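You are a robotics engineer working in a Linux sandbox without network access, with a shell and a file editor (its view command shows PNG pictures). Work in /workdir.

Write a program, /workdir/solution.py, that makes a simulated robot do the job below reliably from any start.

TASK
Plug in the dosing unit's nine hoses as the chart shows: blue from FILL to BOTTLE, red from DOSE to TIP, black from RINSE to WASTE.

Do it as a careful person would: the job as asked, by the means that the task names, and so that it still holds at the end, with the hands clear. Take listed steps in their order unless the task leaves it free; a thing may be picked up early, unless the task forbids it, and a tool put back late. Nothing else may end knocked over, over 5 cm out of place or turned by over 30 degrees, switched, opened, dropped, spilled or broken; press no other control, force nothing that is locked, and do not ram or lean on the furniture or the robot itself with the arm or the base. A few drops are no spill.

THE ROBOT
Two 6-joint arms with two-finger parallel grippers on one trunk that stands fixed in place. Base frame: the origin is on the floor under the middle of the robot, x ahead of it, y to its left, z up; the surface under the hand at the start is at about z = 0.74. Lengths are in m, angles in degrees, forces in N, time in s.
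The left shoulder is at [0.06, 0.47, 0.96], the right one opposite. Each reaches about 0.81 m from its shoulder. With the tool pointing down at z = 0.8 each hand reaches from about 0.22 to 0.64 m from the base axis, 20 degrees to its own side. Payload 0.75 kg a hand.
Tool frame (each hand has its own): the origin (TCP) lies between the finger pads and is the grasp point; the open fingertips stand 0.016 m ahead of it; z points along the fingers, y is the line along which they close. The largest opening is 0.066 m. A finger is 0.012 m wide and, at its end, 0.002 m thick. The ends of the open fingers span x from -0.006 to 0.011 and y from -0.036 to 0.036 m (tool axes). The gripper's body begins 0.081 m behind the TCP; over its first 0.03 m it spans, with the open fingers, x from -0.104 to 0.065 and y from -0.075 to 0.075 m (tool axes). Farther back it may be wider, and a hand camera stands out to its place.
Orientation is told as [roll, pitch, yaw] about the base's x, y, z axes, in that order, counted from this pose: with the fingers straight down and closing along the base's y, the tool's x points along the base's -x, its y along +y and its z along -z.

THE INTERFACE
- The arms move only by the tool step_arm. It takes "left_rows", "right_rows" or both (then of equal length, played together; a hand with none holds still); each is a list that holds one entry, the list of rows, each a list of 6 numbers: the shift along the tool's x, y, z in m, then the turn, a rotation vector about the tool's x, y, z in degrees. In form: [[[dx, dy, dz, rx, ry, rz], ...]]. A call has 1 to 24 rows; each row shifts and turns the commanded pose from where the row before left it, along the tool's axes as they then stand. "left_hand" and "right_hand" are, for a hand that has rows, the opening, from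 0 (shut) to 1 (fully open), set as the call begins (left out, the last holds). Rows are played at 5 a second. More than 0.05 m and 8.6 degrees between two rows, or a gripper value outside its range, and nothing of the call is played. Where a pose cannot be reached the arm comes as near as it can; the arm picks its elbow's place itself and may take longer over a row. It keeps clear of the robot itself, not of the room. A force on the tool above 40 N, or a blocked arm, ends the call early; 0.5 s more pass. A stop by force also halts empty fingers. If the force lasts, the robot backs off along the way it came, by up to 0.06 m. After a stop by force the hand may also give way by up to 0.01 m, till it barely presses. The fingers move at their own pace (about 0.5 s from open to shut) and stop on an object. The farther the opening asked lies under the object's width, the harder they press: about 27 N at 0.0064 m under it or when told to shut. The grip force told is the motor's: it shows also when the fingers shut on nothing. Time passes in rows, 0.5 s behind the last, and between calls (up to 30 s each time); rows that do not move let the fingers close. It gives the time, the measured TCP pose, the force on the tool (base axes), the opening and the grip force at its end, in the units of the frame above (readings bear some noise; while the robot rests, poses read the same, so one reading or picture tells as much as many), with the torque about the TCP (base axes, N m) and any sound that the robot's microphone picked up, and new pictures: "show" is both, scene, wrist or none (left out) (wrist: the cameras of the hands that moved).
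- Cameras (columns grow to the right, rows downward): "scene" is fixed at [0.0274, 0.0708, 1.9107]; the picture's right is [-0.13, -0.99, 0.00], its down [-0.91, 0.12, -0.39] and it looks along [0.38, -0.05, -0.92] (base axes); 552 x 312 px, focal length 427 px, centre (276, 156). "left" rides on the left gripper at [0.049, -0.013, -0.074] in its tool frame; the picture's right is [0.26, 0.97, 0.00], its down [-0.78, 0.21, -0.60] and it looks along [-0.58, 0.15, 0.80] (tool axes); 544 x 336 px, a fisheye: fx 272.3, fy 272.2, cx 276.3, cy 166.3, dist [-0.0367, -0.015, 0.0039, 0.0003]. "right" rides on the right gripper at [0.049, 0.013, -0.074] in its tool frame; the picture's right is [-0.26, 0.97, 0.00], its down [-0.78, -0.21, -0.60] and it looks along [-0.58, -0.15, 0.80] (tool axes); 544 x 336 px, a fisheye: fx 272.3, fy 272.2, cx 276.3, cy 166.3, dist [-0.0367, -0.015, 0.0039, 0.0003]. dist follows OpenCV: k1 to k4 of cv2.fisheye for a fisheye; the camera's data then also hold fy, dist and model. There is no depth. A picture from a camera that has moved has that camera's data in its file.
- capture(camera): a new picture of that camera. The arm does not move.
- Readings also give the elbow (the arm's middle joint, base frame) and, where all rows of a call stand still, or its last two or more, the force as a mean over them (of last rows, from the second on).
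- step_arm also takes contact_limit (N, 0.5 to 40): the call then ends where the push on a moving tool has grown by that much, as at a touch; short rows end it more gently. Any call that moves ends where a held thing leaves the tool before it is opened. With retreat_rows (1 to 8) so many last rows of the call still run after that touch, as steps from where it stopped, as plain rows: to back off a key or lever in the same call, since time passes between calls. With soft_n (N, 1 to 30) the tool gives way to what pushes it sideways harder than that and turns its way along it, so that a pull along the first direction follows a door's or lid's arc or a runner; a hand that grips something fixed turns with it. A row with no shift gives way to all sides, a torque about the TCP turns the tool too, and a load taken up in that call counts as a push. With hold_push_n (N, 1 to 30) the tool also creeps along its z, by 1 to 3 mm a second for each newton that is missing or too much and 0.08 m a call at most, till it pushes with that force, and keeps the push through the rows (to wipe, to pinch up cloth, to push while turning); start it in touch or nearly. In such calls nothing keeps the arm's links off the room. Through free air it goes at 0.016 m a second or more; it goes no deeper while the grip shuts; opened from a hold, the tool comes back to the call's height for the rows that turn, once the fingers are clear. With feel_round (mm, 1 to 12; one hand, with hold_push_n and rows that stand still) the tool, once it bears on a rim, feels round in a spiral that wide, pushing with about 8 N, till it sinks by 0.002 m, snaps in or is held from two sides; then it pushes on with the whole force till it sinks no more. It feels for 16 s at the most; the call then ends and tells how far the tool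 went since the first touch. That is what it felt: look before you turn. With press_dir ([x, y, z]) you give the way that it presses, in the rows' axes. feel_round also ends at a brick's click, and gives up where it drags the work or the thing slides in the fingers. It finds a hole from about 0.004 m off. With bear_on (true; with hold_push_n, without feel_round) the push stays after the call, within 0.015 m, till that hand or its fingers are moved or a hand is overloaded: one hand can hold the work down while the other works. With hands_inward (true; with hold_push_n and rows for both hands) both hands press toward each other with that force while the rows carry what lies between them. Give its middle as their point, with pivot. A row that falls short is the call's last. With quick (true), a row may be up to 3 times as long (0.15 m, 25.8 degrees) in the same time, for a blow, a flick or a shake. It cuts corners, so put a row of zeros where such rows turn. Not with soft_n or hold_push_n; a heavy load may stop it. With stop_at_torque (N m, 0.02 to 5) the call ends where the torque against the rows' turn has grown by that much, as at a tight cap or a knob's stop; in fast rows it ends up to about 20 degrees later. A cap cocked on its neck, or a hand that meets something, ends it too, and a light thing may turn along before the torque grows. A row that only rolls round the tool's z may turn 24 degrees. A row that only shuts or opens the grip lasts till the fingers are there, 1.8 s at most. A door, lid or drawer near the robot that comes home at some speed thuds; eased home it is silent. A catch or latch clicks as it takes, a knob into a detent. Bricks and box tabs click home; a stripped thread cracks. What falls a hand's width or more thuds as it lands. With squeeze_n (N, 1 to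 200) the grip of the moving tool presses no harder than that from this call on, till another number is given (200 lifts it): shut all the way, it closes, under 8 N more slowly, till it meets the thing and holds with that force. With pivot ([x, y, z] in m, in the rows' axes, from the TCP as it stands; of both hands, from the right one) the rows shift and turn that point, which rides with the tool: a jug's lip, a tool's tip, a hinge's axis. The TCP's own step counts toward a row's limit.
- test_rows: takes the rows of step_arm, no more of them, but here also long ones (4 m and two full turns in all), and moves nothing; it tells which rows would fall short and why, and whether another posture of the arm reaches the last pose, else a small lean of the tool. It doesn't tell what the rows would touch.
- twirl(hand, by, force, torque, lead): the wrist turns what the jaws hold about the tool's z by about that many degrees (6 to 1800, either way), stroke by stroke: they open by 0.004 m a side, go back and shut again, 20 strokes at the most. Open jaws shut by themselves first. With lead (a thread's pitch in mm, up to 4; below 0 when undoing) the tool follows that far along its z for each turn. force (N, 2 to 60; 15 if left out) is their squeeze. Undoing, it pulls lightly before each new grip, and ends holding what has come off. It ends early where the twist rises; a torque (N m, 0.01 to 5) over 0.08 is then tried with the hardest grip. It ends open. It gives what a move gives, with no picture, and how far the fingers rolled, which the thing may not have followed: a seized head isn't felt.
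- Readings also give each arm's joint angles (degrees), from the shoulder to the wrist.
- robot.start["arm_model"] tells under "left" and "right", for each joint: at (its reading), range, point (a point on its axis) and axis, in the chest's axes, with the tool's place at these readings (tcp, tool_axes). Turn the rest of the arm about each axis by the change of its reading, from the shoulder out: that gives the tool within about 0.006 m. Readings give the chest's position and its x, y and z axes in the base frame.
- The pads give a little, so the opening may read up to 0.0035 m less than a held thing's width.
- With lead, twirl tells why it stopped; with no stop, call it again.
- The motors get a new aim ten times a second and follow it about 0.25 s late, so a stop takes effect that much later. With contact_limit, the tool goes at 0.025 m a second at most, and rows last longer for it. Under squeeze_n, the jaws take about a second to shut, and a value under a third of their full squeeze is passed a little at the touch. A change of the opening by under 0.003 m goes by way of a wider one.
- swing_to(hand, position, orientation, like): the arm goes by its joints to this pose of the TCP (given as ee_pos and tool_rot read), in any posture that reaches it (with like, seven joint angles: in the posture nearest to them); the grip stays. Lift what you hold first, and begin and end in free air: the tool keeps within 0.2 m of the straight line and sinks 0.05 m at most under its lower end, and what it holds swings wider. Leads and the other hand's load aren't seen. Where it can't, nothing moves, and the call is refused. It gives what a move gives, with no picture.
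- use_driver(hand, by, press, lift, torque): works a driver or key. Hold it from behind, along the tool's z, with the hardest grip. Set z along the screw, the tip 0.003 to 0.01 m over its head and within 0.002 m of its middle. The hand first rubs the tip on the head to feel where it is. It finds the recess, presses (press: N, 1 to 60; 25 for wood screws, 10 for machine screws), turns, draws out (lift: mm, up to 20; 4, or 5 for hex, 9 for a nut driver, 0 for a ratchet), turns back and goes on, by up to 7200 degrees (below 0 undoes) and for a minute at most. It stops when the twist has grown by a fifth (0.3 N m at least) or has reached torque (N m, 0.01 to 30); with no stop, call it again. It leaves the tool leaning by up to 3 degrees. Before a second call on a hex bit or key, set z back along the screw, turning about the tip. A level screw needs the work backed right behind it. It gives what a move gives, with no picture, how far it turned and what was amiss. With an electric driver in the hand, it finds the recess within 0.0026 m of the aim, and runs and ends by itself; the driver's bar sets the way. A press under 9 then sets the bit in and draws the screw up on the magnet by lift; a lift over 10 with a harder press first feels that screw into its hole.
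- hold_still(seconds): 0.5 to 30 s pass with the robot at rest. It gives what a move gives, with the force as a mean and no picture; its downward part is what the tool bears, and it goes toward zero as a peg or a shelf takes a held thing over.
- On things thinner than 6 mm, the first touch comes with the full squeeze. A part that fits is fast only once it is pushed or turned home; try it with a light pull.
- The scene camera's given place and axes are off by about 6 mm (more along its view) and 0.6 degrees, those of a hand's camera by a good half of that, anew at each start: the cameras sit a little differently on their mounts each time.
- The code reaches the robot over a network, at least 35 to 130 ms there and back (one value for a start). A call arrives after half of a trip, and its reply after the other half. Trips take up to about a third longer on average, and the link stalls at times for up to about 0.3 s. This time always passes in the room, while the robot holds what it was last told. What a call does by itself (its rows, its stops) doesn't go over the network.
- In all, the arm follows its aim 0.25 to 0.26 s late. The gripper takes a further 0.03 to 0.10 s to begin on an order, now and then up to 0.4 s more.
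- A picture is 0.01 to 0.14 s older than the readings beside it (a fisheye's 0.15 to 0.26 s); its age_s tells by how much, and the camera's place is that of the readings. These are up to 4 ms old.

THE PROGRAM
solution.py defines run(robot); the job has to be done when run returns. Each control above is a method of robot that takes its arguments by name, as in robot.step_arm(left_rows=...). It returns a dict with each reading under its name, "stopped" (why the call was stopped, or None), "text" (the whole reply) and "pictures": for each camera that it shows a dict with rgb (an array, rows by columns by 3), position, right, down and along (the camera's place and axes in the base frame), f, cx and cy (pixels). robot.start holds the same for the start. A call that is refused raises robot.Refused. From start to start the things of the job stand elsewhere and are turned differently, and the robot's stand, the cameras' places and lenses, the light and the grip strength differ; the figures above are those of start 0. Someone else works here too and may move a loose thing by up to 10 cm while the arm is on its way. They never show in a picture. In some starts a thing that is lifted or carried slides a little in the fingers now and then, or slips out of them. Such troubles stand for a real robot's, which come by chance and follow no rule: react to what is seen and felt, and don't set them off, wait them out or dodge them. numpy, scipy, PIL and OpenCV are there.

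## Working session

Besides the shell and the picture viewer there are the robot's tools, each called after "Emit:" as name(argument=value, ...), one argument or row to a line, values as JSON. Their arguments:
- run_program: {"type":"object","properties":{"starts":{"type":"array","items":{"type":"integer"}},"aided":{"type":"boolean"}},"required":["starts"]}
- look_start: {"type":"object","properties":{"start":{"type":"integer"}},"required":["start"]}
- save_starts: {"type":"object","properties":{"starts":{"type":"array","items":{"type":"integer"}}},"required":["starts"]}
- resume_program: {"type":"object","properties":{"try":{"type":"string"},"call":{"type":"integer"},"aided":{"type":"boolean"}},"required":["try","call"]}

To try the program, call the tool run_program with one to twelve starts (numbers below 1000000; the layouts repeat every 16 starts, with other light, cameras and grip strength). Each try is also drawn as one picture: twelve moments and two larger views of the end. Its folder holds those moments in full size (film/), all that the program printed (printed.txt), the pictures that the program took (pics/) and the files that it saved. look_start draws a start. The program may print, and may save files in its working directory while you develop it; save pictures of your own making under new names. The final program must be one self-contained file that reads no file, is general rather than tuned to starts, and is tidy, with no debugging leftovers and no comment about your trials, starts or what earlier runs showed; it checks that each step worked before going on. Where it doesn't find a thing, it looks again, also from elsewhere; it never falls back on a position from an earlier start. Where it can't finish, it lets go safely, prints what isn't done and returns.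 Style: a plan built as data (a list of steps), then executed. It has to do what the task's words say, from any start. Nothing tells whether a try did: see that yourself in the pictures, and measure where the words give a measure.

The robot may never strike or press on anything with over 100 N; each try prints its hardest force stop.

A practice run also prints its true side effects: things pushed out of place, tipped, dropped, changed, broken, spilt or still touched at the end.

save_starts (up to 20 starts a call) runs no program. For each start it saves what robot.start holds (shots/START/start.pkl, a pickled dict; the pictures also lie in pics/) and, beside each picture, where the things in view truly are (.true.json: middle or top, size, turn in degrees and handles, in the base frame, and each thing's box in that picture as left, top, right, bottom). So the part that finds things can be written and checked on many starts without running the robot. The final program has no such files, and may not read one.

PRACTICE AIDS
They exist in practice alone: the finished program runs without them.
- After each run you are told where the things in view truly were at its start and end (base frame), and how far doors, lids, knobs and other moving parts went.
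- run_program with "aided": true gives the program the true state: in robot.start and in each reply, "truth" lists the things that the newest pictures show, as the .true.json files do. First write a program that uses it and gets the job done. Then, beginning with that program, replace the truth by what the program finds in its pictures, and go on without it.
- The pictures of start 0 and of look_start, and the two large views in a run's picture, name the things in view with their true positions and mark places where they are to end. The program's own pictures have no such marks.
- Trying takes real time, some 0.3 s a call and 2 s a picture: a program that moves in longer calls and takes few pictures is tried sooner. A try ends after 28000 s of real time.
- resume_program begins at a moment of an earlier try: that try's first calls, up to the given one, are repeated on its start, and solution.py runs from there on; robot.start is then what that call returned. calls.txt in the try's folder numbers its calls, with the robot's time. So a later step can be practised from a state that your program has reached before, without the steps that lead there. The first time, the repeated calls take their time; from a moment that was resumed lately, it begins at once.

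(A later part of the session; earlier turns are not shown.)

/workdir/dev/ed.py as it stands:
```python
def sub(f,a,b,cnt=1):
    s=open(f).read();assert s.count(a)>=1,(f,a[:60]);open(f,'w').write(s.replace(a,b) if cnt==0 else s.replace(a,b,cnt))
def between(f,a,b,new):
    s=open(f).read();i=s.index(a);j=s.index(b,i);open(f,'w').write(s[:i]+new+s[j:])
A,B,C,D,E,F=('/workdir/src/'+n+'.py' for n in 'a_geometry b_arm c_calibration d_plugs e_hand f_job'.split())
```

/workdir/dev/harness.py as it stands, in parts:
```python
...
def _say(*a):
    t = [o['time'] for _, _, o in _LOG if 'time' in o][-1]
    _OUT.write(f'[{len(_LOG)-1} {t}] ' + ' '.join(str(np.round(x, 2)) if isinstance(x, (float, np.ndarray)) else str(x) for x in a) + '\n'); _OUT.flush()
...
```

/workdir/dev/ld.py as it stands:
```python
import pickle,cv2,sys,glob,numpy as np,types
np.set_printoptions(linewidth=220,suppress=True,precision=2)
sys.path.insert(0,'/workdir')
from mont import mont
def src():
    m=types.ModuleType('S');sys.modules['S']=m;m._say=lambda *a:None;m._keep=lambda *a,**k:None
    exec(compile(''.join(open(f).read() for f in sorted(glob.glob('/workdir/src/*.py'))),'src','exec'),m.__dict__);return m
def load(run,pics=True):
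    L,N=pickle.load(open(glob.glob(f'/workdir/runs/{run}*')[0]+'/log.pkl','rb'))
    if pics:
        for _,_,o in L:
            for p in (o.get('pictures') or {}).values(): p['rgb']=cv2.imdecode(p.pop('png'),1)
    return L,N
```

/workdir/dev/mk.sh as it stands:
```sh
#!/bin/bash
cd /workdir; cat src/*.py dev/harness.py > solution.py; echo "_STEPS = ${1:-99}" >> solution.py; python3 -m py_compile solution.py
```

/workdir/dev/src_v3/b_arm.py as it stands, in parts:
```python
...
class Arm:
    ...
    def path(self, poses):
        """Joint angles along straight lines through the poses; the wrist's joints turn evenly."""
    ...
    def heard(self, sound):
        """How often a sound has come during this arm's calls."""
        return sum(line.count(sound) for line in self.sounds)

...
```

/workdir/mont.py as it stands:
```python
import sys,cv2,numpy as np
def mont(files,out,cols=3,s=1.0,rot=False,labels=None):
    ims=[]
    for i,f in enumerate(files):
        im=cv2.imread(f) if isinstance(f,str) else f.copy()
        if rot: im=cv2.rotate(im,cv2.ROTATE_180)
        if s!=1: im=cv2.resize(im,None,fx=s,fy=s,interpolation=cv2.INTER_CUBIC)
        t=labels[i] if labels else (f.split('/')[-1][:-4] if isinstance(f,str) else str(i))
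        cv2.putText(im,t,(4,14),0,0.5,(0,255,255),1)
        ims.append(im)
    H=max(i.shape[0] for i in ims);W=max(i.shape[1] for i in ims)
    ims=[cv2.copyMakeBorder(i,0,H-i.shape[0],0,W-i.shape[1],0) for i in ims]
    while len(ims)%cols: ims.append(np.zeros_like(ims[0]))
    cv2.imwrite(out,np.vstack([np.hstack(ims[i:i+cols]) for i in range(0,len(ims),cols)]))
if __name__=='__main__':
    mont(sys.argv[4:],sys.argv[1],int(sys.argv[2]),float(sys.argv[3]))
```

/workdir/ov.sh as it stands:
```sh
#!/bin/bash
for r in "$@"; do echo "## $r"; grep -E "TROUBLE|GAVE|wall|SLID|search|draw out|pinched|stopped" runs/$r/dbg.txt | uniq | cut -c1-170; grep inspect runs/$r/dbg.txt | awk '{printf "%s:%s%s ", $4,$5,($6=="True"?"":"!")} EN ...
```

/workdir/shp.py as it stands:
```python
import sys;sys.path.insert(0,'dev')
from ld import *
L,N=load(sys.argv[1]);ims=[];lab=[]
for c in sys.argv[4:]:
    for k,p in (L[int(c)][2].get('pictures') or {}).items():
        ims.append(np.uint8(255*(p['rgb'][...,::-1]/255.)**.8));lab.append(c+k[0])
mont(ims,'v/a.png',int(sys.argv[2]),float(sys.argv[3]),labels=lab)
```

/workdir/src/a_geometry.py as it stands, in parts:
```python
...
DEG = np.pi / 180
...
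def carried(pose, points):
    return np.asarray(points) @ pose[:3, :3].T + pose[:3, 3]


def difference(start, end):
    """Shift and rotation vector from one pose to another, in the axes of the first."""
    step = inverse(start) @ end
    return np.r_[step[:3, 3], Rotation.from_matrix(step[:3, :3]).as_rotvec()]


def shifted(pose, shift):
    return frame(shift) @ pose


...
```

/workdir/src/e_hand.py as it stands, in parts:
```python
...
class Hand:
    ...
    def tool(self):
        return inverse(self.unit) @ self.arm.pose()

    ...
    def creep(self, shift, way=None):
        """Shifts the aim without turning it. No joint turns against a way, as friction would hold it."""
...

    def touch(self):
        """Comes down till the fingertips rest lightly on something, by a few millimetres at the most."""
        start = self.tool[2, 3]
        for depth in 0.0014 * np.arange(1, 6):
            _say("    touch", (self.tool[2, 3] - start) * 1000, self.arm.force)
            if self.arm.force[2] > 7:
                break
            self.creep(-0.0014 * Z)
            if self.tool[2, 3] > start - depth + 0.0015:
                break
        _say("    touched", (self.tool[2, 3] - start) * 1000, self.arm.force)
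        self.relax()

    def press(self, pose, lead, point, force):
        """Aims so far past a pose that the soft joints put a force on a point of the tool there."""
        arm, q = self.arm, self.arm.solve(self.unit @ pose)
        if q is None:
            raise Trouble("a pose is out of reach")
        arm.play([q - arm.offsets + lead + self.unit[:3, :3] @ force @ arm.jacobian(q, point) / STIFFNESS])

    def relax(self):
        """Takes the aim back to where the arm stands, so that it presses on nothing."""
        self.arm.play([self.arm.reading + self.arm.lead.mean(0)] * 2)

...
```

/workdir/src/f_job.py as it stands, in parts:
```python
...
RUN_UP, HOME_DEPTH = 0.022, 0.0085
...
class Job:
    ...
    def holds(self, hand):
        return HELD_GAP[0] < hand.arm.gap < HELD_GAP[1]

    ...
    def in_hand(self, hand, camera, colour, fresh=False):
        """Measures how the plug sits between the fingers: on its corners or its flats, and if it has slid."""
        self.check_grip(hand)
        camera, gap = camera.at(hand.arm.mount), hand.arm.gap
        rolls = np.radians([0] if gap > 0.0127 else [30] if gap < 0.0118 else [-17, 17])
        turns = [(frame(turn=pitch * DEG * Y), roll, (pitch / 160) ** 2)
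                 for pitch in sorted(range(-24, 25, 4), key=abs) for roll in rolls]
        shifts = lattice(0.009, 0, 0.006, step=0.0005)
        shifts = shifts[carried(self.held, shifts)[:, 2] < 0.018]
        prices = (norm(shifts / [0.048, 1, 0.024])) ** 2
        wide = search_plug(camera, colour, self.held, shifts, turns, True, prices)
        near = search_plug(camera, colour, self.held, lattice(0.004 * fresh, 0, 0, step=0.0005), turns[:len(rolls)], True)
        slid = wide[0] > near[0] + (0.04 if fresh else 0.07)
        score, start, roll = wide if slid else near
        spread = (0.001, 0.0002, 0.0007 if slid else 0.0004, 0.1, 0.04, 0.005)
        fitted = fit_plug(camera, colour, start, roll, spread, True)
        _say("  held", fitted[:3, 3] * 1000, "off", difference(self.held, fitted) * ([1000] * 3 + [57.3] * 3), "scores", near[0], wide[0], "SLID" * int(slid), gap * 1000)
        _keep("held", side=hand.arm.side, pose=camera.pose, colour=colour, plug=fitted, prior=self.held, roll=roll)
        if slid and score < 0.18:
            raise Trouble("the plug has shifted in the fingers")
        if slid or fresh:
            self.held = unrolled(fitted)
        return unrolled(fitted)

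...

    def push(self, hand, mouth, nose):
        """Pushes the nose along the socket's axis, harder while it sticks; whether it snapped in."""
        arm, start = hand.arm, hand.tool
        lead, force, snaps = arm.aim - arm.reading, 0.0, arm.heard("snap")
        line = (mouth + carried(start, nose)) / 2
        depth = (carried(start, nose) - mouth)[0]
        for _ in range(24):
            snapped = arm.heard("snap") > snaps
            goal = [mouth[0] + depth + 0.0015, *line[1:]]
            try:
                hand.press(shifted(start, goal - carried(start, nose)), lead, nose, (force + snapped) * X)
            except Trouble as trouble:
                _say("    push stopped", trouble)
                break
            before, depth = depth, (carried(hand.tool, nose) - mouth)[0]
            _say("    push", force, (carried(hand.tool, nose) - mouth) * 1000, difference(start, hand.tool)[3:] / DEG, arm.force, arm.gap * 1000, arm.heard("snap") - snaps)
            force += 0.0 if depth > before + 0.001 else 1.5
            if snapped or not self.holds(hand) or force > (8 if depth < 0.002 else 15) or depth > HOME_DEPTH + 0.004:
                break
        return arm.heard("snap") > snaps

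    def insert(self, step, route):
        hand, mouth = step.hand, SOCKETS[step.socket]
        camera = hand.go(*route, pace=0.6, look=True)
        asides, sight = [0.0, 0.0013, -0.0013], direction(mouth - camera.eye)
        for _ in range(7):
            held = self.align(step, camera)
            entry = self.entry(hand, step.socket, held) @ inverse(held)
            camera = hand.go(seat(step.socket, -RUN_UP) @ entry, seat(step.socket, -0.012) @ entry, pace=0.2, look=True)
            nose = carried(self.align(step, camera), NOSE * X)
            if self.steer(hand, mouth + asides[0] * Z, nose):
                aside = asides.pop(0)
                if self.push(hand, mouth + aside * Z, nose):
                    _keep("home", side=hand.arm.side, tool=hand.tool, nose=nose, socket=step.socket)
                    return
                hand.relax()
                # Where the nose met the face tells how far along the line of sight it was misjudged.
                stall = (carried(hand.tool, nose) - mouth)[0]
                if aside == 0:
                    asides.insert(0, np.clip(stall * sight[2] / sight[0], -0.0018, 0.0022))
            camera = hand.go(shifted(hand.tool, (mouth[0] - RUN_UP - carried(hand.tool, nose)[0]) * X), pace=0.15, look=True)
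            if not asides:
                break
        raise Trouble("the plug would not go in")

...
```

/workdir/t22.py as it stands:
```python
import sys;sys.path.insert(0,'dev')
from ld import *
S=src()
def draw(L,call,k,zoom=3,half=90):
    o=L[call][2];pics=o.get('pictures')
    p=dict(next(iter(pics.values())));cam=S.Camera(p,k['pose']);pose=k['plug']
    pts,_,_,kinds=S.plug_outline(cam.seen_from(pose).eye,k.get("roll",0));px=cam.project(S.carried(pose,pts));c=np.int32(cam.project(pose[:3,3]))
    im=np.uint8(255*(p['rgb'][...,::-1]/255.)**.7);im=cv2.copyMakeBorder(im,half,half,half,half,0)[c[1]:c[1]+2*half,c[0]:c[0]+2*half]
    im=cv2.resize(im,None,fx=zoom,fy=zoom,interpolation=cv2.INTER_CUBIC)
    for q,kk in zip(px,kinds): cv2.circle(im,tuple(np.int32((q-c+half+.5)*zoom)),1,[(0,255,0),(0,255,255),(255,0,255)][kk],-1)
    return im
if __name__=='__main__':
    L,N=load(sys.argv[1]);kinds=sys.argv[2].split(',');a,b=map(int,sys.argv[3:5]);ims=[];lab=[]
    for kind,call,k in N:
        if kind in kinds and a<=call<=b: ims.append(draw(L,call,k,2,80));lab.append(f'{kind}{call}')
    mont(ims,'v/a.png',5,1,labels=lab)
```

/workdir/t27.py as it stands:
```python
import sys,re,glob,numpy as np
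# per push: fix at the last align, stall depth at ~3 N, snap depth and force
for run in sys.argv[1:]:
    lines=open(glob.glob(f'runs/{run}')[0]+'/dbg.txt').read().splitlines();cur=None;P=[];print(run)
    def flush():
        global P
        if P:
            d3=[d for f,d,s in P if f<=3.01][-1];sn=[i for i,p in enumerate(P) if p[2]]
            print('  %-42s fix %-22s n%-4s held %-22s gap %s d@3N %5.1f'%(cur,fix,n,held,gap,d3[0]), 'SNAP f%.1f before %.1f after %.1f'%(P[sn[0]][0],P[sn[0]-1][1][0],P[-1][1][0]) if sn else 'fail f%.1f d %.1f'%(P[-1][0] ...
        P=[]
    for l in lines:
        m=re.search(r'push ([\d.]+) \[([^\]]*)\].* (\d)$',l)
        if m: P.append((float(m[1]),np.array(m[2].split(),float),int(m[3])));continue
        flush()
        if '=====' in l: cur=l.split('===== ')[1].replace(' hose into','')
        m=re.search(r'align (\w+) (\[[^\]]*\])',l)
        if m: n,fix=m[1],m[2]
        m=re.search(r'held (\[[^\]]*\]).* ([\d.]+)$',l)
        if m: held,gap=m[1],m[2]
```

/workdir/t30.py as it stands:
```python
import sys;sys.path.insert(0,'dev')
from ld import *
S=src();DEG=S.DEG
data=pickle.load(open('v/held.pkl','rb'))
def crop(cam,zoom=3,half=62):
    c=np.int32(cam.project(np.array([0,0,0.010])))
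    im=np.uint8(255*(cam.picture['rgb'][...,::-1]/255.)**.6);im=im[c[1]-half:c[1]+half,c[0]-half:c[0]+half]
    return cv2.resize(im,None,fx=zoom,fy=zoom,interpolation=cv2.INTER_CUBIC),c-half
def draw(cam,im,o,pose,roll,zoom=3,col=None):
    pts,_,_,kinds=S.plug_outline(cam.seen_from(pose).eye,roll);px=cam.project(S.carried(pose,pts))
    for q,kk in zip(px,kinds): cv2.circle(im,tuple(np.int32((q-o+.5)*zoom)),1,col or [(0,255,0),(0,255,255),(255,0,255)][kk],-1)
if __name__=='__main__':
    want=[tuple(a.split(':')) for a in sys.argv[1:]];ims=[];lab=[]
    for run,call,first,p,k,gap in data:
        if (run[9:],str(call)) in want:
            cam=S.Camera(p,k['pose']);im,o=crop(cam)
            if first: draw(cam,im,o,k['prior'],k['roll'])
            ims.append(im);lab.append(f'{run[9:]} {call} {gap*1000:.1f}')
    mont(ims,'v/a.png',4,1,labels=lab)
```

```bash
cd /workdir && sed -n '/===== red hose into ACID TIP/,/TROUBLE/p' runs/016_start4/dbg.txt | grep -v steer | cut -c1-150 | head -60; grep -B5 -A2 -E "down (1\.|2\.|-2|-1\.[2-9])" runs/016_start*/dbg.txt | grep -E "touch|down|held" | cut -d' ' -f1,3- | cut -c12-120
```

```text
[447 745.2] ===== red hose into ACID TIP left
[447 745.2] hover [123.66 354.08 -28.  ] 9.21 pitch 0.97 cost 0.09 gap 32.0
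[449 752.4]   relocate [ 0.01  0.4  -0.  ] [ 0.52  1.1  -0.13] 0.55
[452 755.1]     touch 0.0 [-3.3  2.7  3.2]
[453 755.9]     touch 0.06 [-2.8  0.8  3.3]
[454 756.7]     touched -1.03 [-1.9  1.4  3.3]
[455 757.7]   down 1.28 [ 1.54 -0.69 -0.  ] [ 0.7 -0.3  0.8]
[457 761.5]   held [ 2.3  -0.39 11.26] off [-1.48 -0.39 -0.51  0.9   0.81 -0.06] scores 0.43 0.46  12.9
[457 761.5] landing 0.04 92.0 [ -6.33 341.05 -28.  ]
[461 778.6]   align 73 [-0.43 -0.17 -0.2 ]
[461 778.6]   held [ 2.25 -0.54 11.51] off [ 0.14 -0.15 -0.22 -0.57 -1.35  0.02] scores 0.44 0.46  12.9
[462 780.1]   align 79 [-0.34 -0.02 -0.28]
[462 780.1]   held [ 1.92 -0.52 11.76] off [ 0.53 -0.13 -0.33 -0.79 -1.01  0.01] scores 0.47 0.47  12.9
[467 784.3]     push 0.0 [-3.4  -1.48 -0.55] [-0.03  0.1  -0.1 ] [-6.3  7.3  3.6] 12.9 0
[468 785.0]     push 1.5 [-3.2  -1.44 -0.55] [-0.07  0.1  -0.19] [-5.4  3.3  2.9] 12.9 0
[469 785.9]     push 3.0 [-3.01 -1.39 -0.56] [-0.03  0.1  -0.1 ] [-11.3   8.8   3.3] 12.9 0
[470 786.6]     push 4.5 [-3.02 -1.24 -0.65] [-0.06  0.11  0.09] [-11.5   7.2   2. ] 12.9 0
[471 787.4]     push 6.0 [-2.92 -1.09 -0.65] [-0.1   0.11 -0.  ] [-10.9   4.3   3.5] 12.9 0
[472 788.2]     push 7.5 [-2.74 -0.7  -0.35] [-0.15  0.13  0.37] [-13.9   5.6   3.4] 12.9 0
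[474 791.8]   align 64 [-0.04 -0.17  0.13]
[474 791.8]   held [ 2.04 -0.45 11.74] off [ 0.42 -0.06 -0.36 -0.34 -1.18  0.08] scores 0.46 0.46  12.9
[475 794.4]   align 76 [-0.18  0.01 -0.2 ]
[475 794.4]   held [ 2.15 -0.55 11.54] off [ 0.24 -0.16 -0.2  -0.97 -1.57  0.14] scores 0.46 0.46  12.9
[480 798.5]     push 0.0 [-3.07 -1.13 -0.67] [-0.06  0.11  0.09] [-6.2  7.6  2.2] 12.9 0
[481 799.3]     push 1.5 [-2.78 -0.97 -0.67] [-0.02  0.12  0.19] [-7.8  7.8  4. ] 12.9 0
[482 800.2]     push 3.0 [-2.7  -0.87 -0.49] [-0.02  0.14  0.47] [-10.6   8.7   3.9] 12.9 0
[483 801.1]     push 4.5 [-0.21 -0.33 -0.15] [-0.06 -0.19  0.1 ] [-8.7  5.4  3.5] 12.9 0
[484 801.9]     push 4.5 [ 0.51 -0.44  0.07] [ 0.01 -0.06  0.28] [-13.4   9.7   4.3] 12.9 0
[485 802.7]     push 6.0 [ 1.1  -0.41 -0.12] [-0.08 -0.06  0.28] [-15.   11.    6.2] 12.9 0
[486 803.5]     push 7.5 [ 1.69 -0.14 -0.2 ] [-0.22 -0.06  0.19] [-18.1  11.3   4.9] 12.9 0
[488 807.3]   align 68 [-0.25 -0.18 -0.01]
[488 807.3]   held [ 1.82 -0.4  11.61] off [ 0.58 -0.01 -0.15 -2.   -2.48  0.16] scores 0.42 0.46  12.9
[489 808.9]   align 77 [-0.3   0.03 -0.11]
[489 808.9]   held [ 1.79 -0.36 11.61] off [ 0.6   0.03 -0.14 -1.27 -2.8   0.11] scores 0.42 0.47  12.9
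[494 812.9]     push 0.0 [-2.79 -0.61  0.29] [0. 0. 0.] [-6.6  7.6  3. ] 12.9 0
[495 813.7]     push 1.5 [-1.37 -0.34  0.43] [0.01 0.12 0.  ] [-5.2  4.8  1.4] 12.9 0
[496 814.5]     push 1.5 [-1.28 -0.34  0.33] [ 0.01  0.12 -0.  ] [-6.8  6.7  2.7] 12.9 0
[497 815.3]     push 3.0 [-0.71 -0.14  0.31] [0.01 0.15 0.57] [-8.7  7.7  2.2] 12.9 0
[498 816.1]     push 4.5 [0.22 0.03 0.34] [0.11 0.05 0.57] [-9.3  5.   1.2] 12.9 0
[499 816.9]     push 6.0 [ 0.91 -0.02  0.33] [0.15 0.04 0.38] [-12.6   7.7   2.3] 12.9 0
[500 817.7]     push 7.5 [1.73 0.37 0.27] [ 0.08 -0.05  0.47] [-15.7   8.6   0.8] 12.9 0
[502 821.5]   align 59 [-0.28 -0.05 -0.05]
[502 821.5]   held [ 1.13 -0.28 12.52] off [ 1.55  0.12 -0.76 -3.25 -4.68  0.13] scores 0.38 0.46 SLID 12.9
[503 823.3]   align 72 [-0.41  0.09 -0.36]
[503 823.3]   held [ 0.73 -0.21 12.97] off [ 0.52  0.06 -0.32 -3.04 -0.24  0.18] scores 0.46 0.47  12.9
[508 827.4]     push 0.0 [-1.66 -0.59 -0.07] [ 0.01  0.11 -0.  ] [-4.8  7.5  2.4] 12.9 0
[509 828.2]     push 1.5 [-1.42 -0.86 -0.31] [-0.03  0.23  0.19] [-8.   8.   2.3] 12.9 0
[510 829.0]     push 3.0 [-1.22 -0.77 -0.41] [-0.1   0.23  0.28] [-10.9  10.4   3.5] 12.9 0
[511 829.8]     push 4.5 [-1.17 -0.48 -0.24] [-0.3   0.13  0.28] [-10.7   7.    2. ] 12.9 0
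[512 830.5]     push 6.0 [-1.37 -0.18 -0.13] [-0.3   0.13  0.28] [-9.4  1.7  2.4] 12.9 0
[513 831.3]     push 7.5 [-1.27 -0.08 -0.23] [-0.3   0.13  0.28] [-13.3   5.3   2.5] 12.9 0
[515 834.9] TROUBLE the plug would not go in
art4/dbg.txt-[164     touch 0.0 [-2.4 -3.8  3.1]
art4/dbg.txt-[165     touch -0.82 [-4.1 -3.3  3.7]
art4/dbg.txt-[166     touch -1.51 [-4.4 -3.2  6.5]
art4/dbg.txt-[167     touched -1.61 [-2.7 -3.6  7.5]
art4/dbg.txt:[168   down 1.89 [-0.72  5.4   0.39] [ 1.4  2.4 -0.7]
art4/dbg.txt-[172     touch 0.0 [0.2 2.3 3.3]
art4/dbg.txt-[173     touch -2.33 [-0.1  1.2  2.5]
art4/dbg.txt-[174     touch -3.63 [0.8 0.9 2.7]
art4/dbg.txt-[175     touch -4.94 [0.6 1.6 2.9]
art4/dbg.txt-[176     touch -5.14 [-0.4  1.4  7. ]
art4/dbg.txt-[177     touched -5.24 [-2.9 -0.4 13.5]
art4/dbg.txt:[178   down -2.14 [-2.45 -1.97  0.  ] [-0.8 -0.1  0.6]
art4/dbg.txt-[180   held [-2.61  0.08 13.1 ] off [ 0.27  0.08  0.04  9.45 -0.31 -0.23] scores 0.41 0.42  12.8
art4/dbg.txt-[452     touch 0.0 [-3.3  2.7  3.2]
art4/dbg.txt-[453     touch 0.06 [-2.8  0.8  3.3]
art4/dbg.txt-[454     touched -1.03 [-1.9  1.4  3.3]
art4/dbg.txt:[455   down 1.28 [ 1.54 -0.69 -0.  ] [ 0.7 -0.3  0.8]
art4/dbg.txt-[457   held [ 2.3  -0.39 11.26] off [-1.48 -0.39 -0.51  0.9   0.81 -0.06] scores 0.43 0.46  12.9
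art4/dbg.txt-[528     touch -1.01 [-4.4  3.1  2.7]
art4/dbg.txt-[529     touch -3.48 [-4.7  3.9  3. ]
art4/dbg.txt-[530     touch -4.78 [-4.1  3.8  3.6]
art4/dbg.txt-[531     touch -5.08 [-5.6  3.8  5.6]
art4/dbg.txt-[532     touched -5.18 [-6.3  5.1  8.6]
art4/dbg.txt:[533   down -1.43 [-2.36  0.68 -0.  ] [ 4.1 -3.7  3.7]
art4/dbg.txt-[535   held [-2.27  0.01 12.67] off [-0.33  0.01 -0.06 -4.5  -1.22  0.1 ] scores 0.45 0.46  12.8
art4/dbg.txt-[564     touch 0.0 [1.5 0.4 3.2]
art4/dbg.txt-[565     touch -2.39 [ 0.8 -0.2  2.5]
art4/dbg.txt-[566     touch -3.26 [0.7 0.9 3.7]
art4/dbg.txt-[567     touch -3.46 [-1.   2.7 10.3]
art4/dbg.txt-[567     touched -3.46 [-1.   2.7 10.3]
art4/dbg.txt:[568   down -1.29 [-0.06 -0.66 -0.  ] [2.9 0.  4. ]
art4/dbg.txt-[570   held [-0.49 -0.1  11.94] off [-0.41 -0.1   0.04 -0.88 -1.52 -0.21] scores 0.45 0.45  12.9
art6/dbg.txt-[440     touch 0.0 [-7.5  3.   3.9]
art6/dbg.txt-[441     touch -0.1 [-8.3  3.1  7. ]
art6/dbg.txt-[442     touched -0.18 [-6.7  2.4  9.9]
art6/dbg.txt:[443   down 1.57 [ 2.15 -2.07  0.07] [ 1.2 -0.6  2.2]
art6/dbg.txt-[445   held [ 2.36  0.31 11.27] off [-0.09  0.31  0.31 -2.02 -0.79  0.31] scores 0.41 0.44  13.0
art6/dbg.txt-[474     touch 0.0 [0.4 0.  4. ]
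art6/dbg.txt-[475     touch -0.69 [ 0.6 -0.7  2.9]
art6/dbg.txt-[476     touched -1.08 [ 0.5 -0.5  6. ]
art6/dbg.txt:[477   down 1.08 [ 1.66  0.57 -0.  ] [-0.3  0.9 -0.8]
art6/dbg.txt-[479   held [ 1.19  0.29 11.67] off [ 0.23  0.29 -0.06 -0.38  0.88  0.22] scores 0.48 0.48  13.0
art6/dbg.txt-[507     touch 0.0 [-8.4  3.2  3.7]
art6/dbg.txt-[508     touch -0.16 [-5.   1.3  3.1]
art6/dbg.txt-[509     touched -0.27 [-4.6  1.4  5. ]
art6/dbg.txt:[510   down 2.06 [ 3.15 -0.89  0.56] [-5.1  3.6  0.3]
art6/dbg.txt-[512   held [ 3.81  0.29 10.8 ] off [-0.57  0.29  0.03  0.65  0.37  0.24] scores 0.38 0.39  13.0
```

```bash
cd /workdir && python3 t22.py 016_start4 plug,held 440 504 && python3 -c "
import cv2;im=cv2.imread('v/a.png');print(im.shape)"
```

```text
Traceback (most recent call last):
  File "/workdir/t22.py", line 15, in <module>
    if kind in kinds and a<=call<=b: ims.append(draw(L,call,k,2,80));lab.append(f'{kind}{call}')
                                                ~~~~^^^^^^^^^^^^^^^
  File "/workdir/t22.py", line 10, in draw
    for q,kk in zip(px,kinds): cv2.circle(im,tuple(np.int32((q-c+half+.5)*zoom)),1,[(0,255,0),(0,255,255),(255,0,255)][kk],-1)
                                                                                   ~~~~~~~~~~~~~~~~~~~~~~~~~~~~~~~~~~~^^^^
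IndexError: list index out of range
```

```bash
cd /workdir && sed -i 's/\[(0,255,0),(0,255,255),(255,0,255)\]\[kk\]/[(0,255,0),(0,255,0),(0,255,255),(255,0,255),(255,0,255)][kk]/' t22.py t30.py && python3 - <<'EOF'
import sys;sys.path.insert(0,'dev')
from ed import *
between(E,'    def touch(self):','    def press(','''    def touch(self):
        """Comes down till the fingertips rest lightly on something."""
        start = self.tool[2, 3]
        for _ in range(8):
            _say("    touch", (self.tool[2, 3] - start) * 1000, self.arm.force)
            if self.arm.force[2] > 6.7:
                break
            self.creep(-0.0013 * Z)
        self.relax()

''')
between(F,'    def push(self, hand, mouth, nose):','    def insert(','''    def push(self, hand, mouth, nose):
        """Pushes the nose along the socket's axis, harder while it sticks; whether it snapped in."""
        arm, start = hand.arm, hand.tool
        lead, force, snaps = arm.aim - arm.reading, 0.0, arm.heard("snap")
        line = (mouth + carried(start, nose)) / 2
        depths = [(carried(start, nose) - mouth)[0]]
        while force <= 15 and depths[-1] < HOME_DEPTH + 0.005 and self.holds(hand):
            snapped = arm.heard("snap") > snaps
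            goal = [mouth[0] + depths[-1] + 0.0015, *line[1:]]
            try:
                hand.press(shifted(start, goal - carried(start, nose)), lead, nose, (force + snapped) * X)
            except Trouble as trouble:
                _say("    push stopped", trouble)
                break
            depths.append((carried(hand.tool, nose) - mouth)[0])
            _say("    push", force, (carried(hand.tool, nose) - mouth) * 1000, difference(start, hand.tool)[3:] / DEG, arm.force, arm.gap * 1000, arm.heard("snap") - snaps)
            on_face = force > 7 and depths[-1] < min(0.002, depths[-4] + 0.001)
            if snapped or on_face:
                break
            force += 0.0 if depths[-1] > depths[-2] + 0.001 else 1.5
        return arm.heard("snap") > snaps

''')
sub(F,'0.0007 if slid else 0.0004','0.0007 if slid or fresh else 0.0004')
EOF
cat > t36.py <<'EOF'
import sys,collections;sys.path.insert(0,'dev')
from ld import *
import os
for d in sorted(glob.glob('runs/01[2-9]*')+glob.glob('runs/0[2-9]*')) if len(sys.argv)<2 else ['runs/'+a for a in sys.argv[1:]]:
    if not os.path.exists(d+'/log.pkl'): continue
    L,N=load(d[5:],False);C=collections.Counter()
    for i,(n,k,o) in enumerate(L):
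        if o.get('stopped'): C[o['stopped'].split(': ',1)[-1][:50]]+=1
        for l in o.get('text','').splitlines():
            if l.startswith('heard'): C[l[:40]]+=1
    print(d,dict(C),[l for l in L[-1][2]['text'].splitlines() if 'hardest' in l])
EOF
python3 t36.py
```

```text
runs/012_start0 {} []
runs/013_start0 {} []
runs/014_start16 {'heard: snap': 6} []
runs/014_start18 {'heard: snap': 5} []
runs/014_start2 {'heard: snap': 5} []
runs/014_start5 {'heard: snap': 4, 'the arm was blocked; the commanded pose is now the': 1, 'the force on the tool passed its limit at 40 N (th': 1} ['stops so far: 2, the hardest at 40 N']
runs/015_start1 {'heard: snap': 16, 'the arm was blocked (upper arm on something outsid': 8} ['hardest press of base, trunk or arm so far: 50 N']
runs/015_start3 {'heard: snap': 18, 'the force on the tool passed its limit at 40 N (th': 5} ['stops so far: 5, the hardest at 40 N']
runs/016_start4 {'heard: snap': 18} []
runs/016_start6 {'heard: snap': 18} []
```

```bash
cd /workdir && cat dev/mkx.sh; ls dev; cat dev/replay.py | head -50; cat $(ls -t dev/x*.py | head -1) | head -40; dev/mk.sh
```

```text
#!/bin/bash
cd /workdir; cat src/*.py $1 dev/harness.py > solution.py; echo "_STEPS = 99" >> solution.py; python3 -m py_compile solution.py
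base.py
e1.py
e2.py
e3.py
ed.py
g1.py
harness.py
ld.py
mk.sh
mkx.sh
names.py
plug0.py
replay.py
rings0.py
src_v1
src_v2
src_v3
vis0.py
x2.py
x3.py
x4.py
x5.py
from ld import *
def replay(S,L):
    """per call: (side, aim, reading, force) with the aim rebuilt from the rows"""
    class R: start=L[0][2]
    A={s:S.Arm(R,s) for s in('left','right')};out={}
    for i,(n,k,o) in enumerate(L):
        if n not in('step_arm','swing_to'): continue
        s=k.get('hand') or ('left' if 'left_rows' in k else 'right');a=A[s];a.note(o)
        if n=='swing_to':
            P=S.frame(k['position']);P[:3,:3]=S.Rotation.from_euler('xyz',k['orientation'],degrees=True).as_matrix();a.aim=a.solve(P@S.frame(turn=np.pi*S.Y));aims=[a.aim]
        else:
            P=a.pose(a.aim);aims=[]
            for r in k[s+'_rows'][0]: P=P@S.frame(r[:3],np.radians(r[3:]));aims.append(a.solve(P))
            a.aim=a.reading if o['stopped'] else aims[-1]
        out[i]=(s,a.aim,a.reading,a.force,aims,a)
    return out

def run(robot):
    arm = Arm(robot, "left")
    arm.swing(tool_pose([0.34, 0.44, 1.08]))
    arm.move(tool_pose([0.34, 0.1, 0.98]), gap=0.02)
    for q0 in np.radians([[-59.8, 44.0, 62.0, 14.0, 54.0, -70.0], [-45, 20, 108, 22, 38, -62]]):
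        arm.move(arm.pose(q0))
        P0 = arm.pose(q0)
        def seq(name, rows, n, **k):
            _say("==", name)
            for _ in range(n):
                arm.call(robot.step_arm, left_rows=[rows], **k)
                raw = np.radians(arm.reply["left_joint angles"])[JOINTS] * arm.senses
                d = arm.pose() @ inverse(P0)
                _say((raw - q0) / DEG, (arm.pose()[:3, 3] - P0[:3, 3]) * 1000, Rotation.from_matrix(d[:3, :3]).as_rotvec() / DEG, arm.force)
        z = [0.0] * 6
        seq("zero", [z], 8)
        seq("tiny", [[0, 0, 0, 0, 0, 0.01], [0, 0, 0, 0, 0, -0.01]], 8)
        seq("j6 2", [[0, 0, 0, 0, 0, 2], [0, 0, 0, 0, 0, -2]], 12)
        seq("j6 8", [[0, 0, 0, 0, 0, 8], [0, 0, 0, 0, 0, -8]], 8)
        seq("x 5", [[0.005, 0, 0, 0, 0, 0], [-0.005, 0, 0, 0, 0, 0]], 10)
        seq("x 20", [[0.02, 0, -0.01, 0, 0, 0], z, z, [-0.005, 0, 0.0025, 0, 0, 0], [-0.005, 0, 0.0025, 0, 0, 0], [-0.005, 0, 0.0025, 0, 0, 0], [-0.005, 0, 0.0025, 0, 0, 0]], 8)
        seq("zero", [z], 4)
```

Emit:
run_program(
  starts=[7,8,9,10],
)

```text
start 7: the program ran to its end; ended at 980 s after 602 calls; force stops 0; side effects: none; picture: runs/017_start7/film.png
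truly, at the start (base frame, m): blue hose middle [0.464, 0.227, 0.743]; blue hose plug middle [0.358, 0.17, 0.747], turned -151.0 degrees; blue hose plug middle [0.571, 0.282, 0.746], turned -138.0 degrees; blue hose middle [0.48, -0.303, 0.743]; blue hose plug middle [0.367, -0.262, 0.746], turned 145.0 degrees; blue hose plug middle [0.593, -0.345, 0.746], turned 179.0 degrees; blue hose middle [0.474, 0.335, 0.743]; blue hose plug middle [0.354, 0.327, 0.746], turned 169.0 degrees; blue hose plug middle [0.594, 0.343, 0.746], turned -157.0 degrees; red hose middle [0.491, -0.491, 0.743]; red hose plug middle [0.373, -0.516, 0.746], turned -175.0 degrees; red hose plug middle [0.609, -0.467, 0.746], turned -158.0 degrees; red hose middle [0.446, 0.132, 0.743]; red hose plug middle [0.331, 0.096, 0.746], turned -169.0 degrees; red hose plug middle [0.561, 0.168, 0.746], turned -152.0 degrees; red hose middle [0.41, -0.344, 0.743]
truly, at the end (base frame, m): blue hose middle [0.379, 0.069, 0.798]; blue hose plug middle [0.468, 0.075, 0.832], turned 92.0 degrees; blue hose plug middle [0.413, 0.041, 0.776], turned -82.0 degrees; blue hose middle [0.387, -0.203, 0.804]; blue hose plug middle [0.468, -0.157, 0.831], turned -93.0 degrees; blue hose plug middle [0.413, -0.225, 0.776], turned 10.0 degrees; blue hose middle [0.381, -0.029, 0.796]; blue hose plug middle [0.413, -0.041, 0.776], turned 96.0 degrees; blue hose plug middle [0.468, -0.041, 0.831], turned -86.0 degrees; red hose middle [0.379, -0.203, 0.803]; red hose plug middle [0.468, -0.191, 0.831], turned -92.0 degrees; red hose plug middle [0.413, -0.191, 0.776], turned 37.0 degrees; red hose middle [0.385, 0.074, 0.799]; red hose plug middle [0.413, 0.075, 0.775], turned 107.0 degrees; red hose plug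 middle [0.468, 0.041, 0.832], turned -89.0 degrees; red hose middle [0.384, -0.106, 0.799]
All nine hoses are plugged in.

start 8: the program crashed; ended at 13 s after 5 calls; force stops 0; side effects: none; picture: runs/017_start8/film.png
truly, at the start (base frame, m): blue hose middle [0.486, 0.143, 0.743]; blue hose plug middle [0.371, 0.107, 0.746], turned -177.0 degrees; blue hose plug middle [0.601, 0.178, 0.746], turned -144.0 degrees; blue hose middle [0.467, -0.274, 0.743]; blue hose plug middle [0.351, -0.244, 0.746], turned 151.0 degrees; blue hose plug middle [0.584, -0.305, 0.746], turned -176.0 degrees; blue hose middle [0.496, 0.334, 0.743]; blue hose plug middle [0.376, 0.344, 0.746], turned 161.0 degrees; blue hose plug middle [0.615, 0.324, 0.746], turned -166.0 degrees; red hose middle [0.49, -0.406, 0.745]; red hose plug middle [0.381, -0.359, 0.747], turned 149.0 degrees; red hose plug middle [0.608, -0.423, 0.746], turned 108.0 degrees; red hose middle [0.423, 0.278, 0.743]; red hose plug middle [0.303, 0.275, 0.746], turned 175.0 degrees; red hose plug middle [0.543, 0.282, 0.746], turned -168.0 degrees; red hose middle [0.496, -0.342, 0.743]
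truly, at the end (base frame, m): blue hose middle [0.486, 0.143, 0.743]; blue hose plug middle [0.371, 0.107, 0.746], turned -177.0 degrees; blue hose plug middle [0.601, 0.178, 0.746], turned -144.0 degrees; blue hose middle [0.467, -0.274, 0.743]; blue hose plug middle [0.351, -0.244, 0.746], turned 151.0 degrees; blue hose plug middle [0.584, -0.305, 0.746], turned -176.0 degrees; blue hose middle [0.496, 0.334, 0.743]; blue hose plug middle [0.376, 0.344, 0.746], turned 161.0 degrees; blue hose plug middle [0.615, 0.324, 0.746], turned -166.0 degrees; red hose middle [0.49, -0.406, 0.745]; red hose plug middle [0.381, -0.359, 0.747], turned 149.0 degrees; red hose plug middle [0.608, -0.423, 0.746], turned 108.0 degrees; red hose middle [0.423, 0.278, 0.743]; red hose plug middle [0.303, 0.275, 0.746], turned 175.0 degrees; red hose plug middle [0.543, 0.282, 0.746], turned -168.0 degrees; red hose middle [0.496, -0.342, 0.743]
Stopped: the unit was not found
Traceback (most recent call last):
  File "solution.py", line 1727, in run
    try: _run(_Logged(robot))
         ~~~~^^^^^^^^^^^^^^^^
  File "solution.py", line 1703, in run
    job.employ(None)
    ~~~~~~~~~~^^^^^^
  File "solution.py", line 1636, in employ
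    self.busy.park()
    ~~~~~~~~~~~~~~^^
  File "solution.py", line 1085, in park
    self.travel(inverse(self.unit) @ self.park_pose)
                        ^^^^^^^^^
  File "solution.py", line 965, in unit
    return self.calibration.unit @ self.fix
           ~~~~~~~~~~~~~~~~~~~~~~^~~~~~~~~~
ValueError: matmul: Input operand 0 does not have enough dimensions (has 0, gufunc core with signature (n?,k),(k,m?)->(n?,m?) requires 1)

start 9: the program ran to its end; ended at 35 s after 11 calls; force stops 0; side effects: none; picture: runs/017_start9/film.png
truly, at the start (base frame, m): blue hose middle [0.43, 0.101, 0.743]; blue hose plug middle [0.311, 0.081, 0.746], turned 175.0 degrees; blue hose plug middle [0.548, 0.121, 0.746], turned -151.0 degrees; blue hose middle [0.389, -0.411, 0.743]; blue hose plug middle [0.268, -0.417, 0.746], turned 168.0 degrees; blue hose plug middle [0.509, -0.405, 0.746], turned -158.0 degrees; blue hose middle [0.411, 0.28, 0.743]; blue hose plug middle [0.293, 0.307, 0.746], turned 152.0 degrees; blue hose plug middle [0.528, 0.253, 0.746], turned -174.0 degrees; red hose middle [0.406, -0.529, 0.743]; red hose plug middle [0.286, -0.531, 0.746], turned -179.0 degrees; red hose plug middle [0.526, -0.526, 0.746], turned -178.0 degrees; red hose middle [0.511, 0.102, 0.743]; red hose plug middle [0.393, 0.078, 0.746], turned -175.0 degrees; red hose plug middle [0.629, 0.125, 0.746], turned -158.0 degrees; red hose middle [0.405, -0.334, 0.743]
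truly, at the end (base frame, m): blue hose middle [0.43, 0.101, 0.743]; blue hose plug middle [0.311, 0.081, 0.746], turned 175.0 degrees; blue hose plug middle [0.548, 0.121, 0.746], turned -151.0 degrees; blue hose middle [0.389, -0.411, 0.743]; blue hose plug middle [0.268, -0.417, 0.746], turned 168.0 degrees; blue hose plug middle [0.509, -0.405, 0.746], turned -158.0 degrees; blue hose middle [0.411, 0.28, 0.743]; blue hose plug middle [0.293, 0.307, 0.746], turned 152.0 degrees; blue hose plug middle [0.528, 0.253, 0.746], turned -174.0 degrees; red hose middle [0.406, -0.529, 0.743]; red hose plug middle [0.286, -0.531, 0.746], turned -179.0 degrees; red hose plug middle [0.526, -0.526, 0.746], turned -178.0 degrees; red hose middle [0.511, 0.102, 0.743]; red hose plug middle [0.393, 0.078, 0.746], turned -175.0 degrees; red hose plug middle [0.629, 0.125, 0.746], turned -158.0 degrees; red hose middle [0.405, -0.334, 0.743]
Stopped: the left hand finds no free way
Not done: all hoses

start 10: the program ran to its end; ended at 1058 s after 632 calls; force stops 0; side effects: none; picture: runs/017_start10/film.png
truly, at the start (base frame, m): blue hose middle [0.409, 0.122, 0.743]; blue hose plug middle [0.29, 0.109, 0.746], turned 172.0 degrees; blue hose plug middle [0.529, 0.135, 0.746], turned -155.0 degrees; blue hose middle [0.453, -0.394, 0.743]; blue hose plug middle [0.334, -0.379, 0.746], turned 158.0 degrees; blue hose plug middle [0.572, -0.41, 0.746], turned -168.0 degrees; blue hose middle [0.511, 0.252, 0.743]; blue hose plug middle [0.403, 0.305, 0.746], turned 143.0 degrees; blue hose plug middle [0.624, 0.213, 0.746], turned 141.0 degrees; red hose middle [0.477, -0.536, 0.743]; red hose plug middle [0.357, -0.538, 0.746], turned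 175.0 degrees; red hose plug middle [0.597, -0.533, 0.746], turned -168.0 degrees; red hose middle [0.454, 0.173, 0.743]; red hose plug middle [0.334, 0.174, 0.746], turned 173.0 degrees; red hose plug middle [0.575, 0.172, 0.746], turned -170.0 degrees; red hose middle [0.489, -0.29, 0.743]
truly, at the end (base frame, m): blue hose middle [0.381, -0.029, 0.796]; blue hose plug middle [0.413, -0.041, 0.775], turned 104.0 degrees; blue hose plug middle [0.468, -0.041, 0.832], turned -90.0 degrees; blue hose middle [0.387, -0.203, 0.804]; blue hose plug middle [0.413, -0.225, 0.776], turned 176.0 degrees; blue hose plug middle [0.468, -0.157, 0.831], turned 87.0 degrees; blue hose middle [0.383, 0.074, 0.794]; blue hose plug middle [0.413, 0.041, 0.775], turned 93.0 degrees; blue hose plug middle [0.468, 0.075, 0.831], turned 31.0 degrees; red hose middle [0.386, -0.105, 0.801]; red hose plug middle [0.468, -0.075, 0.832], turned -91.0 degrees; red hose plug middle [0.413, -0.109, 0.776], turned -41.0 degrees; red hose middle [0.385, 0.073, 0.799]; red hose plug middle [0.413, 0.075, 0.776], turned 146.0 degrees; red hose plug middle [0.468, 0.041, 0.832], turned -88.0 degrees; red hose middle [0.379, -0.201, 0.801]
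black hose into ALKALI WASTE: the right hand does not hold a plug
All nine hoses are plugged in.
```

```bash
cd /workdir; ./ov.sh 017_start7 017_start10; cat runs/017_start8/dbg.txt | head -5; cat runs/017_start9/dbg.txt; python3 t27.py 017_start7 017_start10 | awk '{print}' | grep -E "fail|017|d@3N +-" ; python3 t36.py 017_start7 017_start10; python3 shp.py 017_start8 3 0.9 0 3 4 5
```

```text
## 017_start7
[59 142.6] search
[160 301.1] search
[319 542.8] search
[328 564.1]   held [ 0.03 -0.18  9.51] off [-0.17 -0.18  2.71 -4.75  0.95  0.04] scores 0.35 0.43 SLID 11.3
[357 604.4]   held [-0.11 -0.05 10.16] off [-1.17 -0.05  2.61  2.84  0.41 -0.29] scores 0.42 0.47 SLID 11.5
[602 979.9] wall 1649.22 cpu 40.87
0:0.1 1:0.11 2:0.4 9:0.18 10:0.14 11:0.53 3:0.13 4:0.44 5:0.15 12:0.21 13:0.21 14:0.51 6:0.44 7:0.28 8:0.16 15:0.2 16:0.23 17:0.62 
## 017_start10
[58 143.4] search
[132 266.4] TROUBLE the right hand does not hold a plug
[154 313.6]   held [ 0.64 -0.1  12.42] off [ 0.77 -0.08 -0.61 -2.93 -3.41 -0.08] scores 0.28 0.37 SLID 13.0
[283 501.0]   held [ 1.01 -0.18 12.1 ] off [-1.98 -0.18  0.22 -5.13 -3.2  -0.45] scores 0.37 0.42 SLID 12.5
[368 627.8] search
[481 820.5]   held [ 0.87  0.09 12.26] off [-0.76  0.05 -0.23  1.7  -0.42 -0.13] scores 0.31 0.4 SLID 11.4
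[514 879.8]   held [-1.44  0.08 14.57] off [ 0.83  0.06 -1.48  0.28 -3.61 -0.04] scores 0.23 0.35 SLID 11.4
[534 899.9] search
[566 952.2] search
[632 1057.8] wall 1743.76 cpu 44.14
0:0.37 1:0.34 2:0.43 9:0.16 10:0.37 11:0.58 3:0.23 4:0.42 5:0.15 12:0.28 13:0.33 14:0.58 6:0.45 7:0.33 8:0.14 15:0.28 16:0.23 17:0.63 
[5 12.6] GAVE UP the unit was not found
Traceback (most recent call last):
  File "solution.py", line 1727, in run
    try: _run(_Logged(robot))
         ~~~~^^^^^^^^^^^^^^^^
[9 26.6] calibrated left 6 [ 0.    0.21 -0.02  2.98 -0.79  0.93] [ 437.47 -116.86  775.24] 3.91 dict_keys([0, 1, 2])
[11 34.7] GAVE UP the left hand finds no free way
[11 34.7] wall 55.67 cpu 3.33
017_start7
017_start10
runs/017_start7 {'heard: snap': 18} []
runs/017_start10 {'heard: snap': 18, 'heard: thud': 1} []
```

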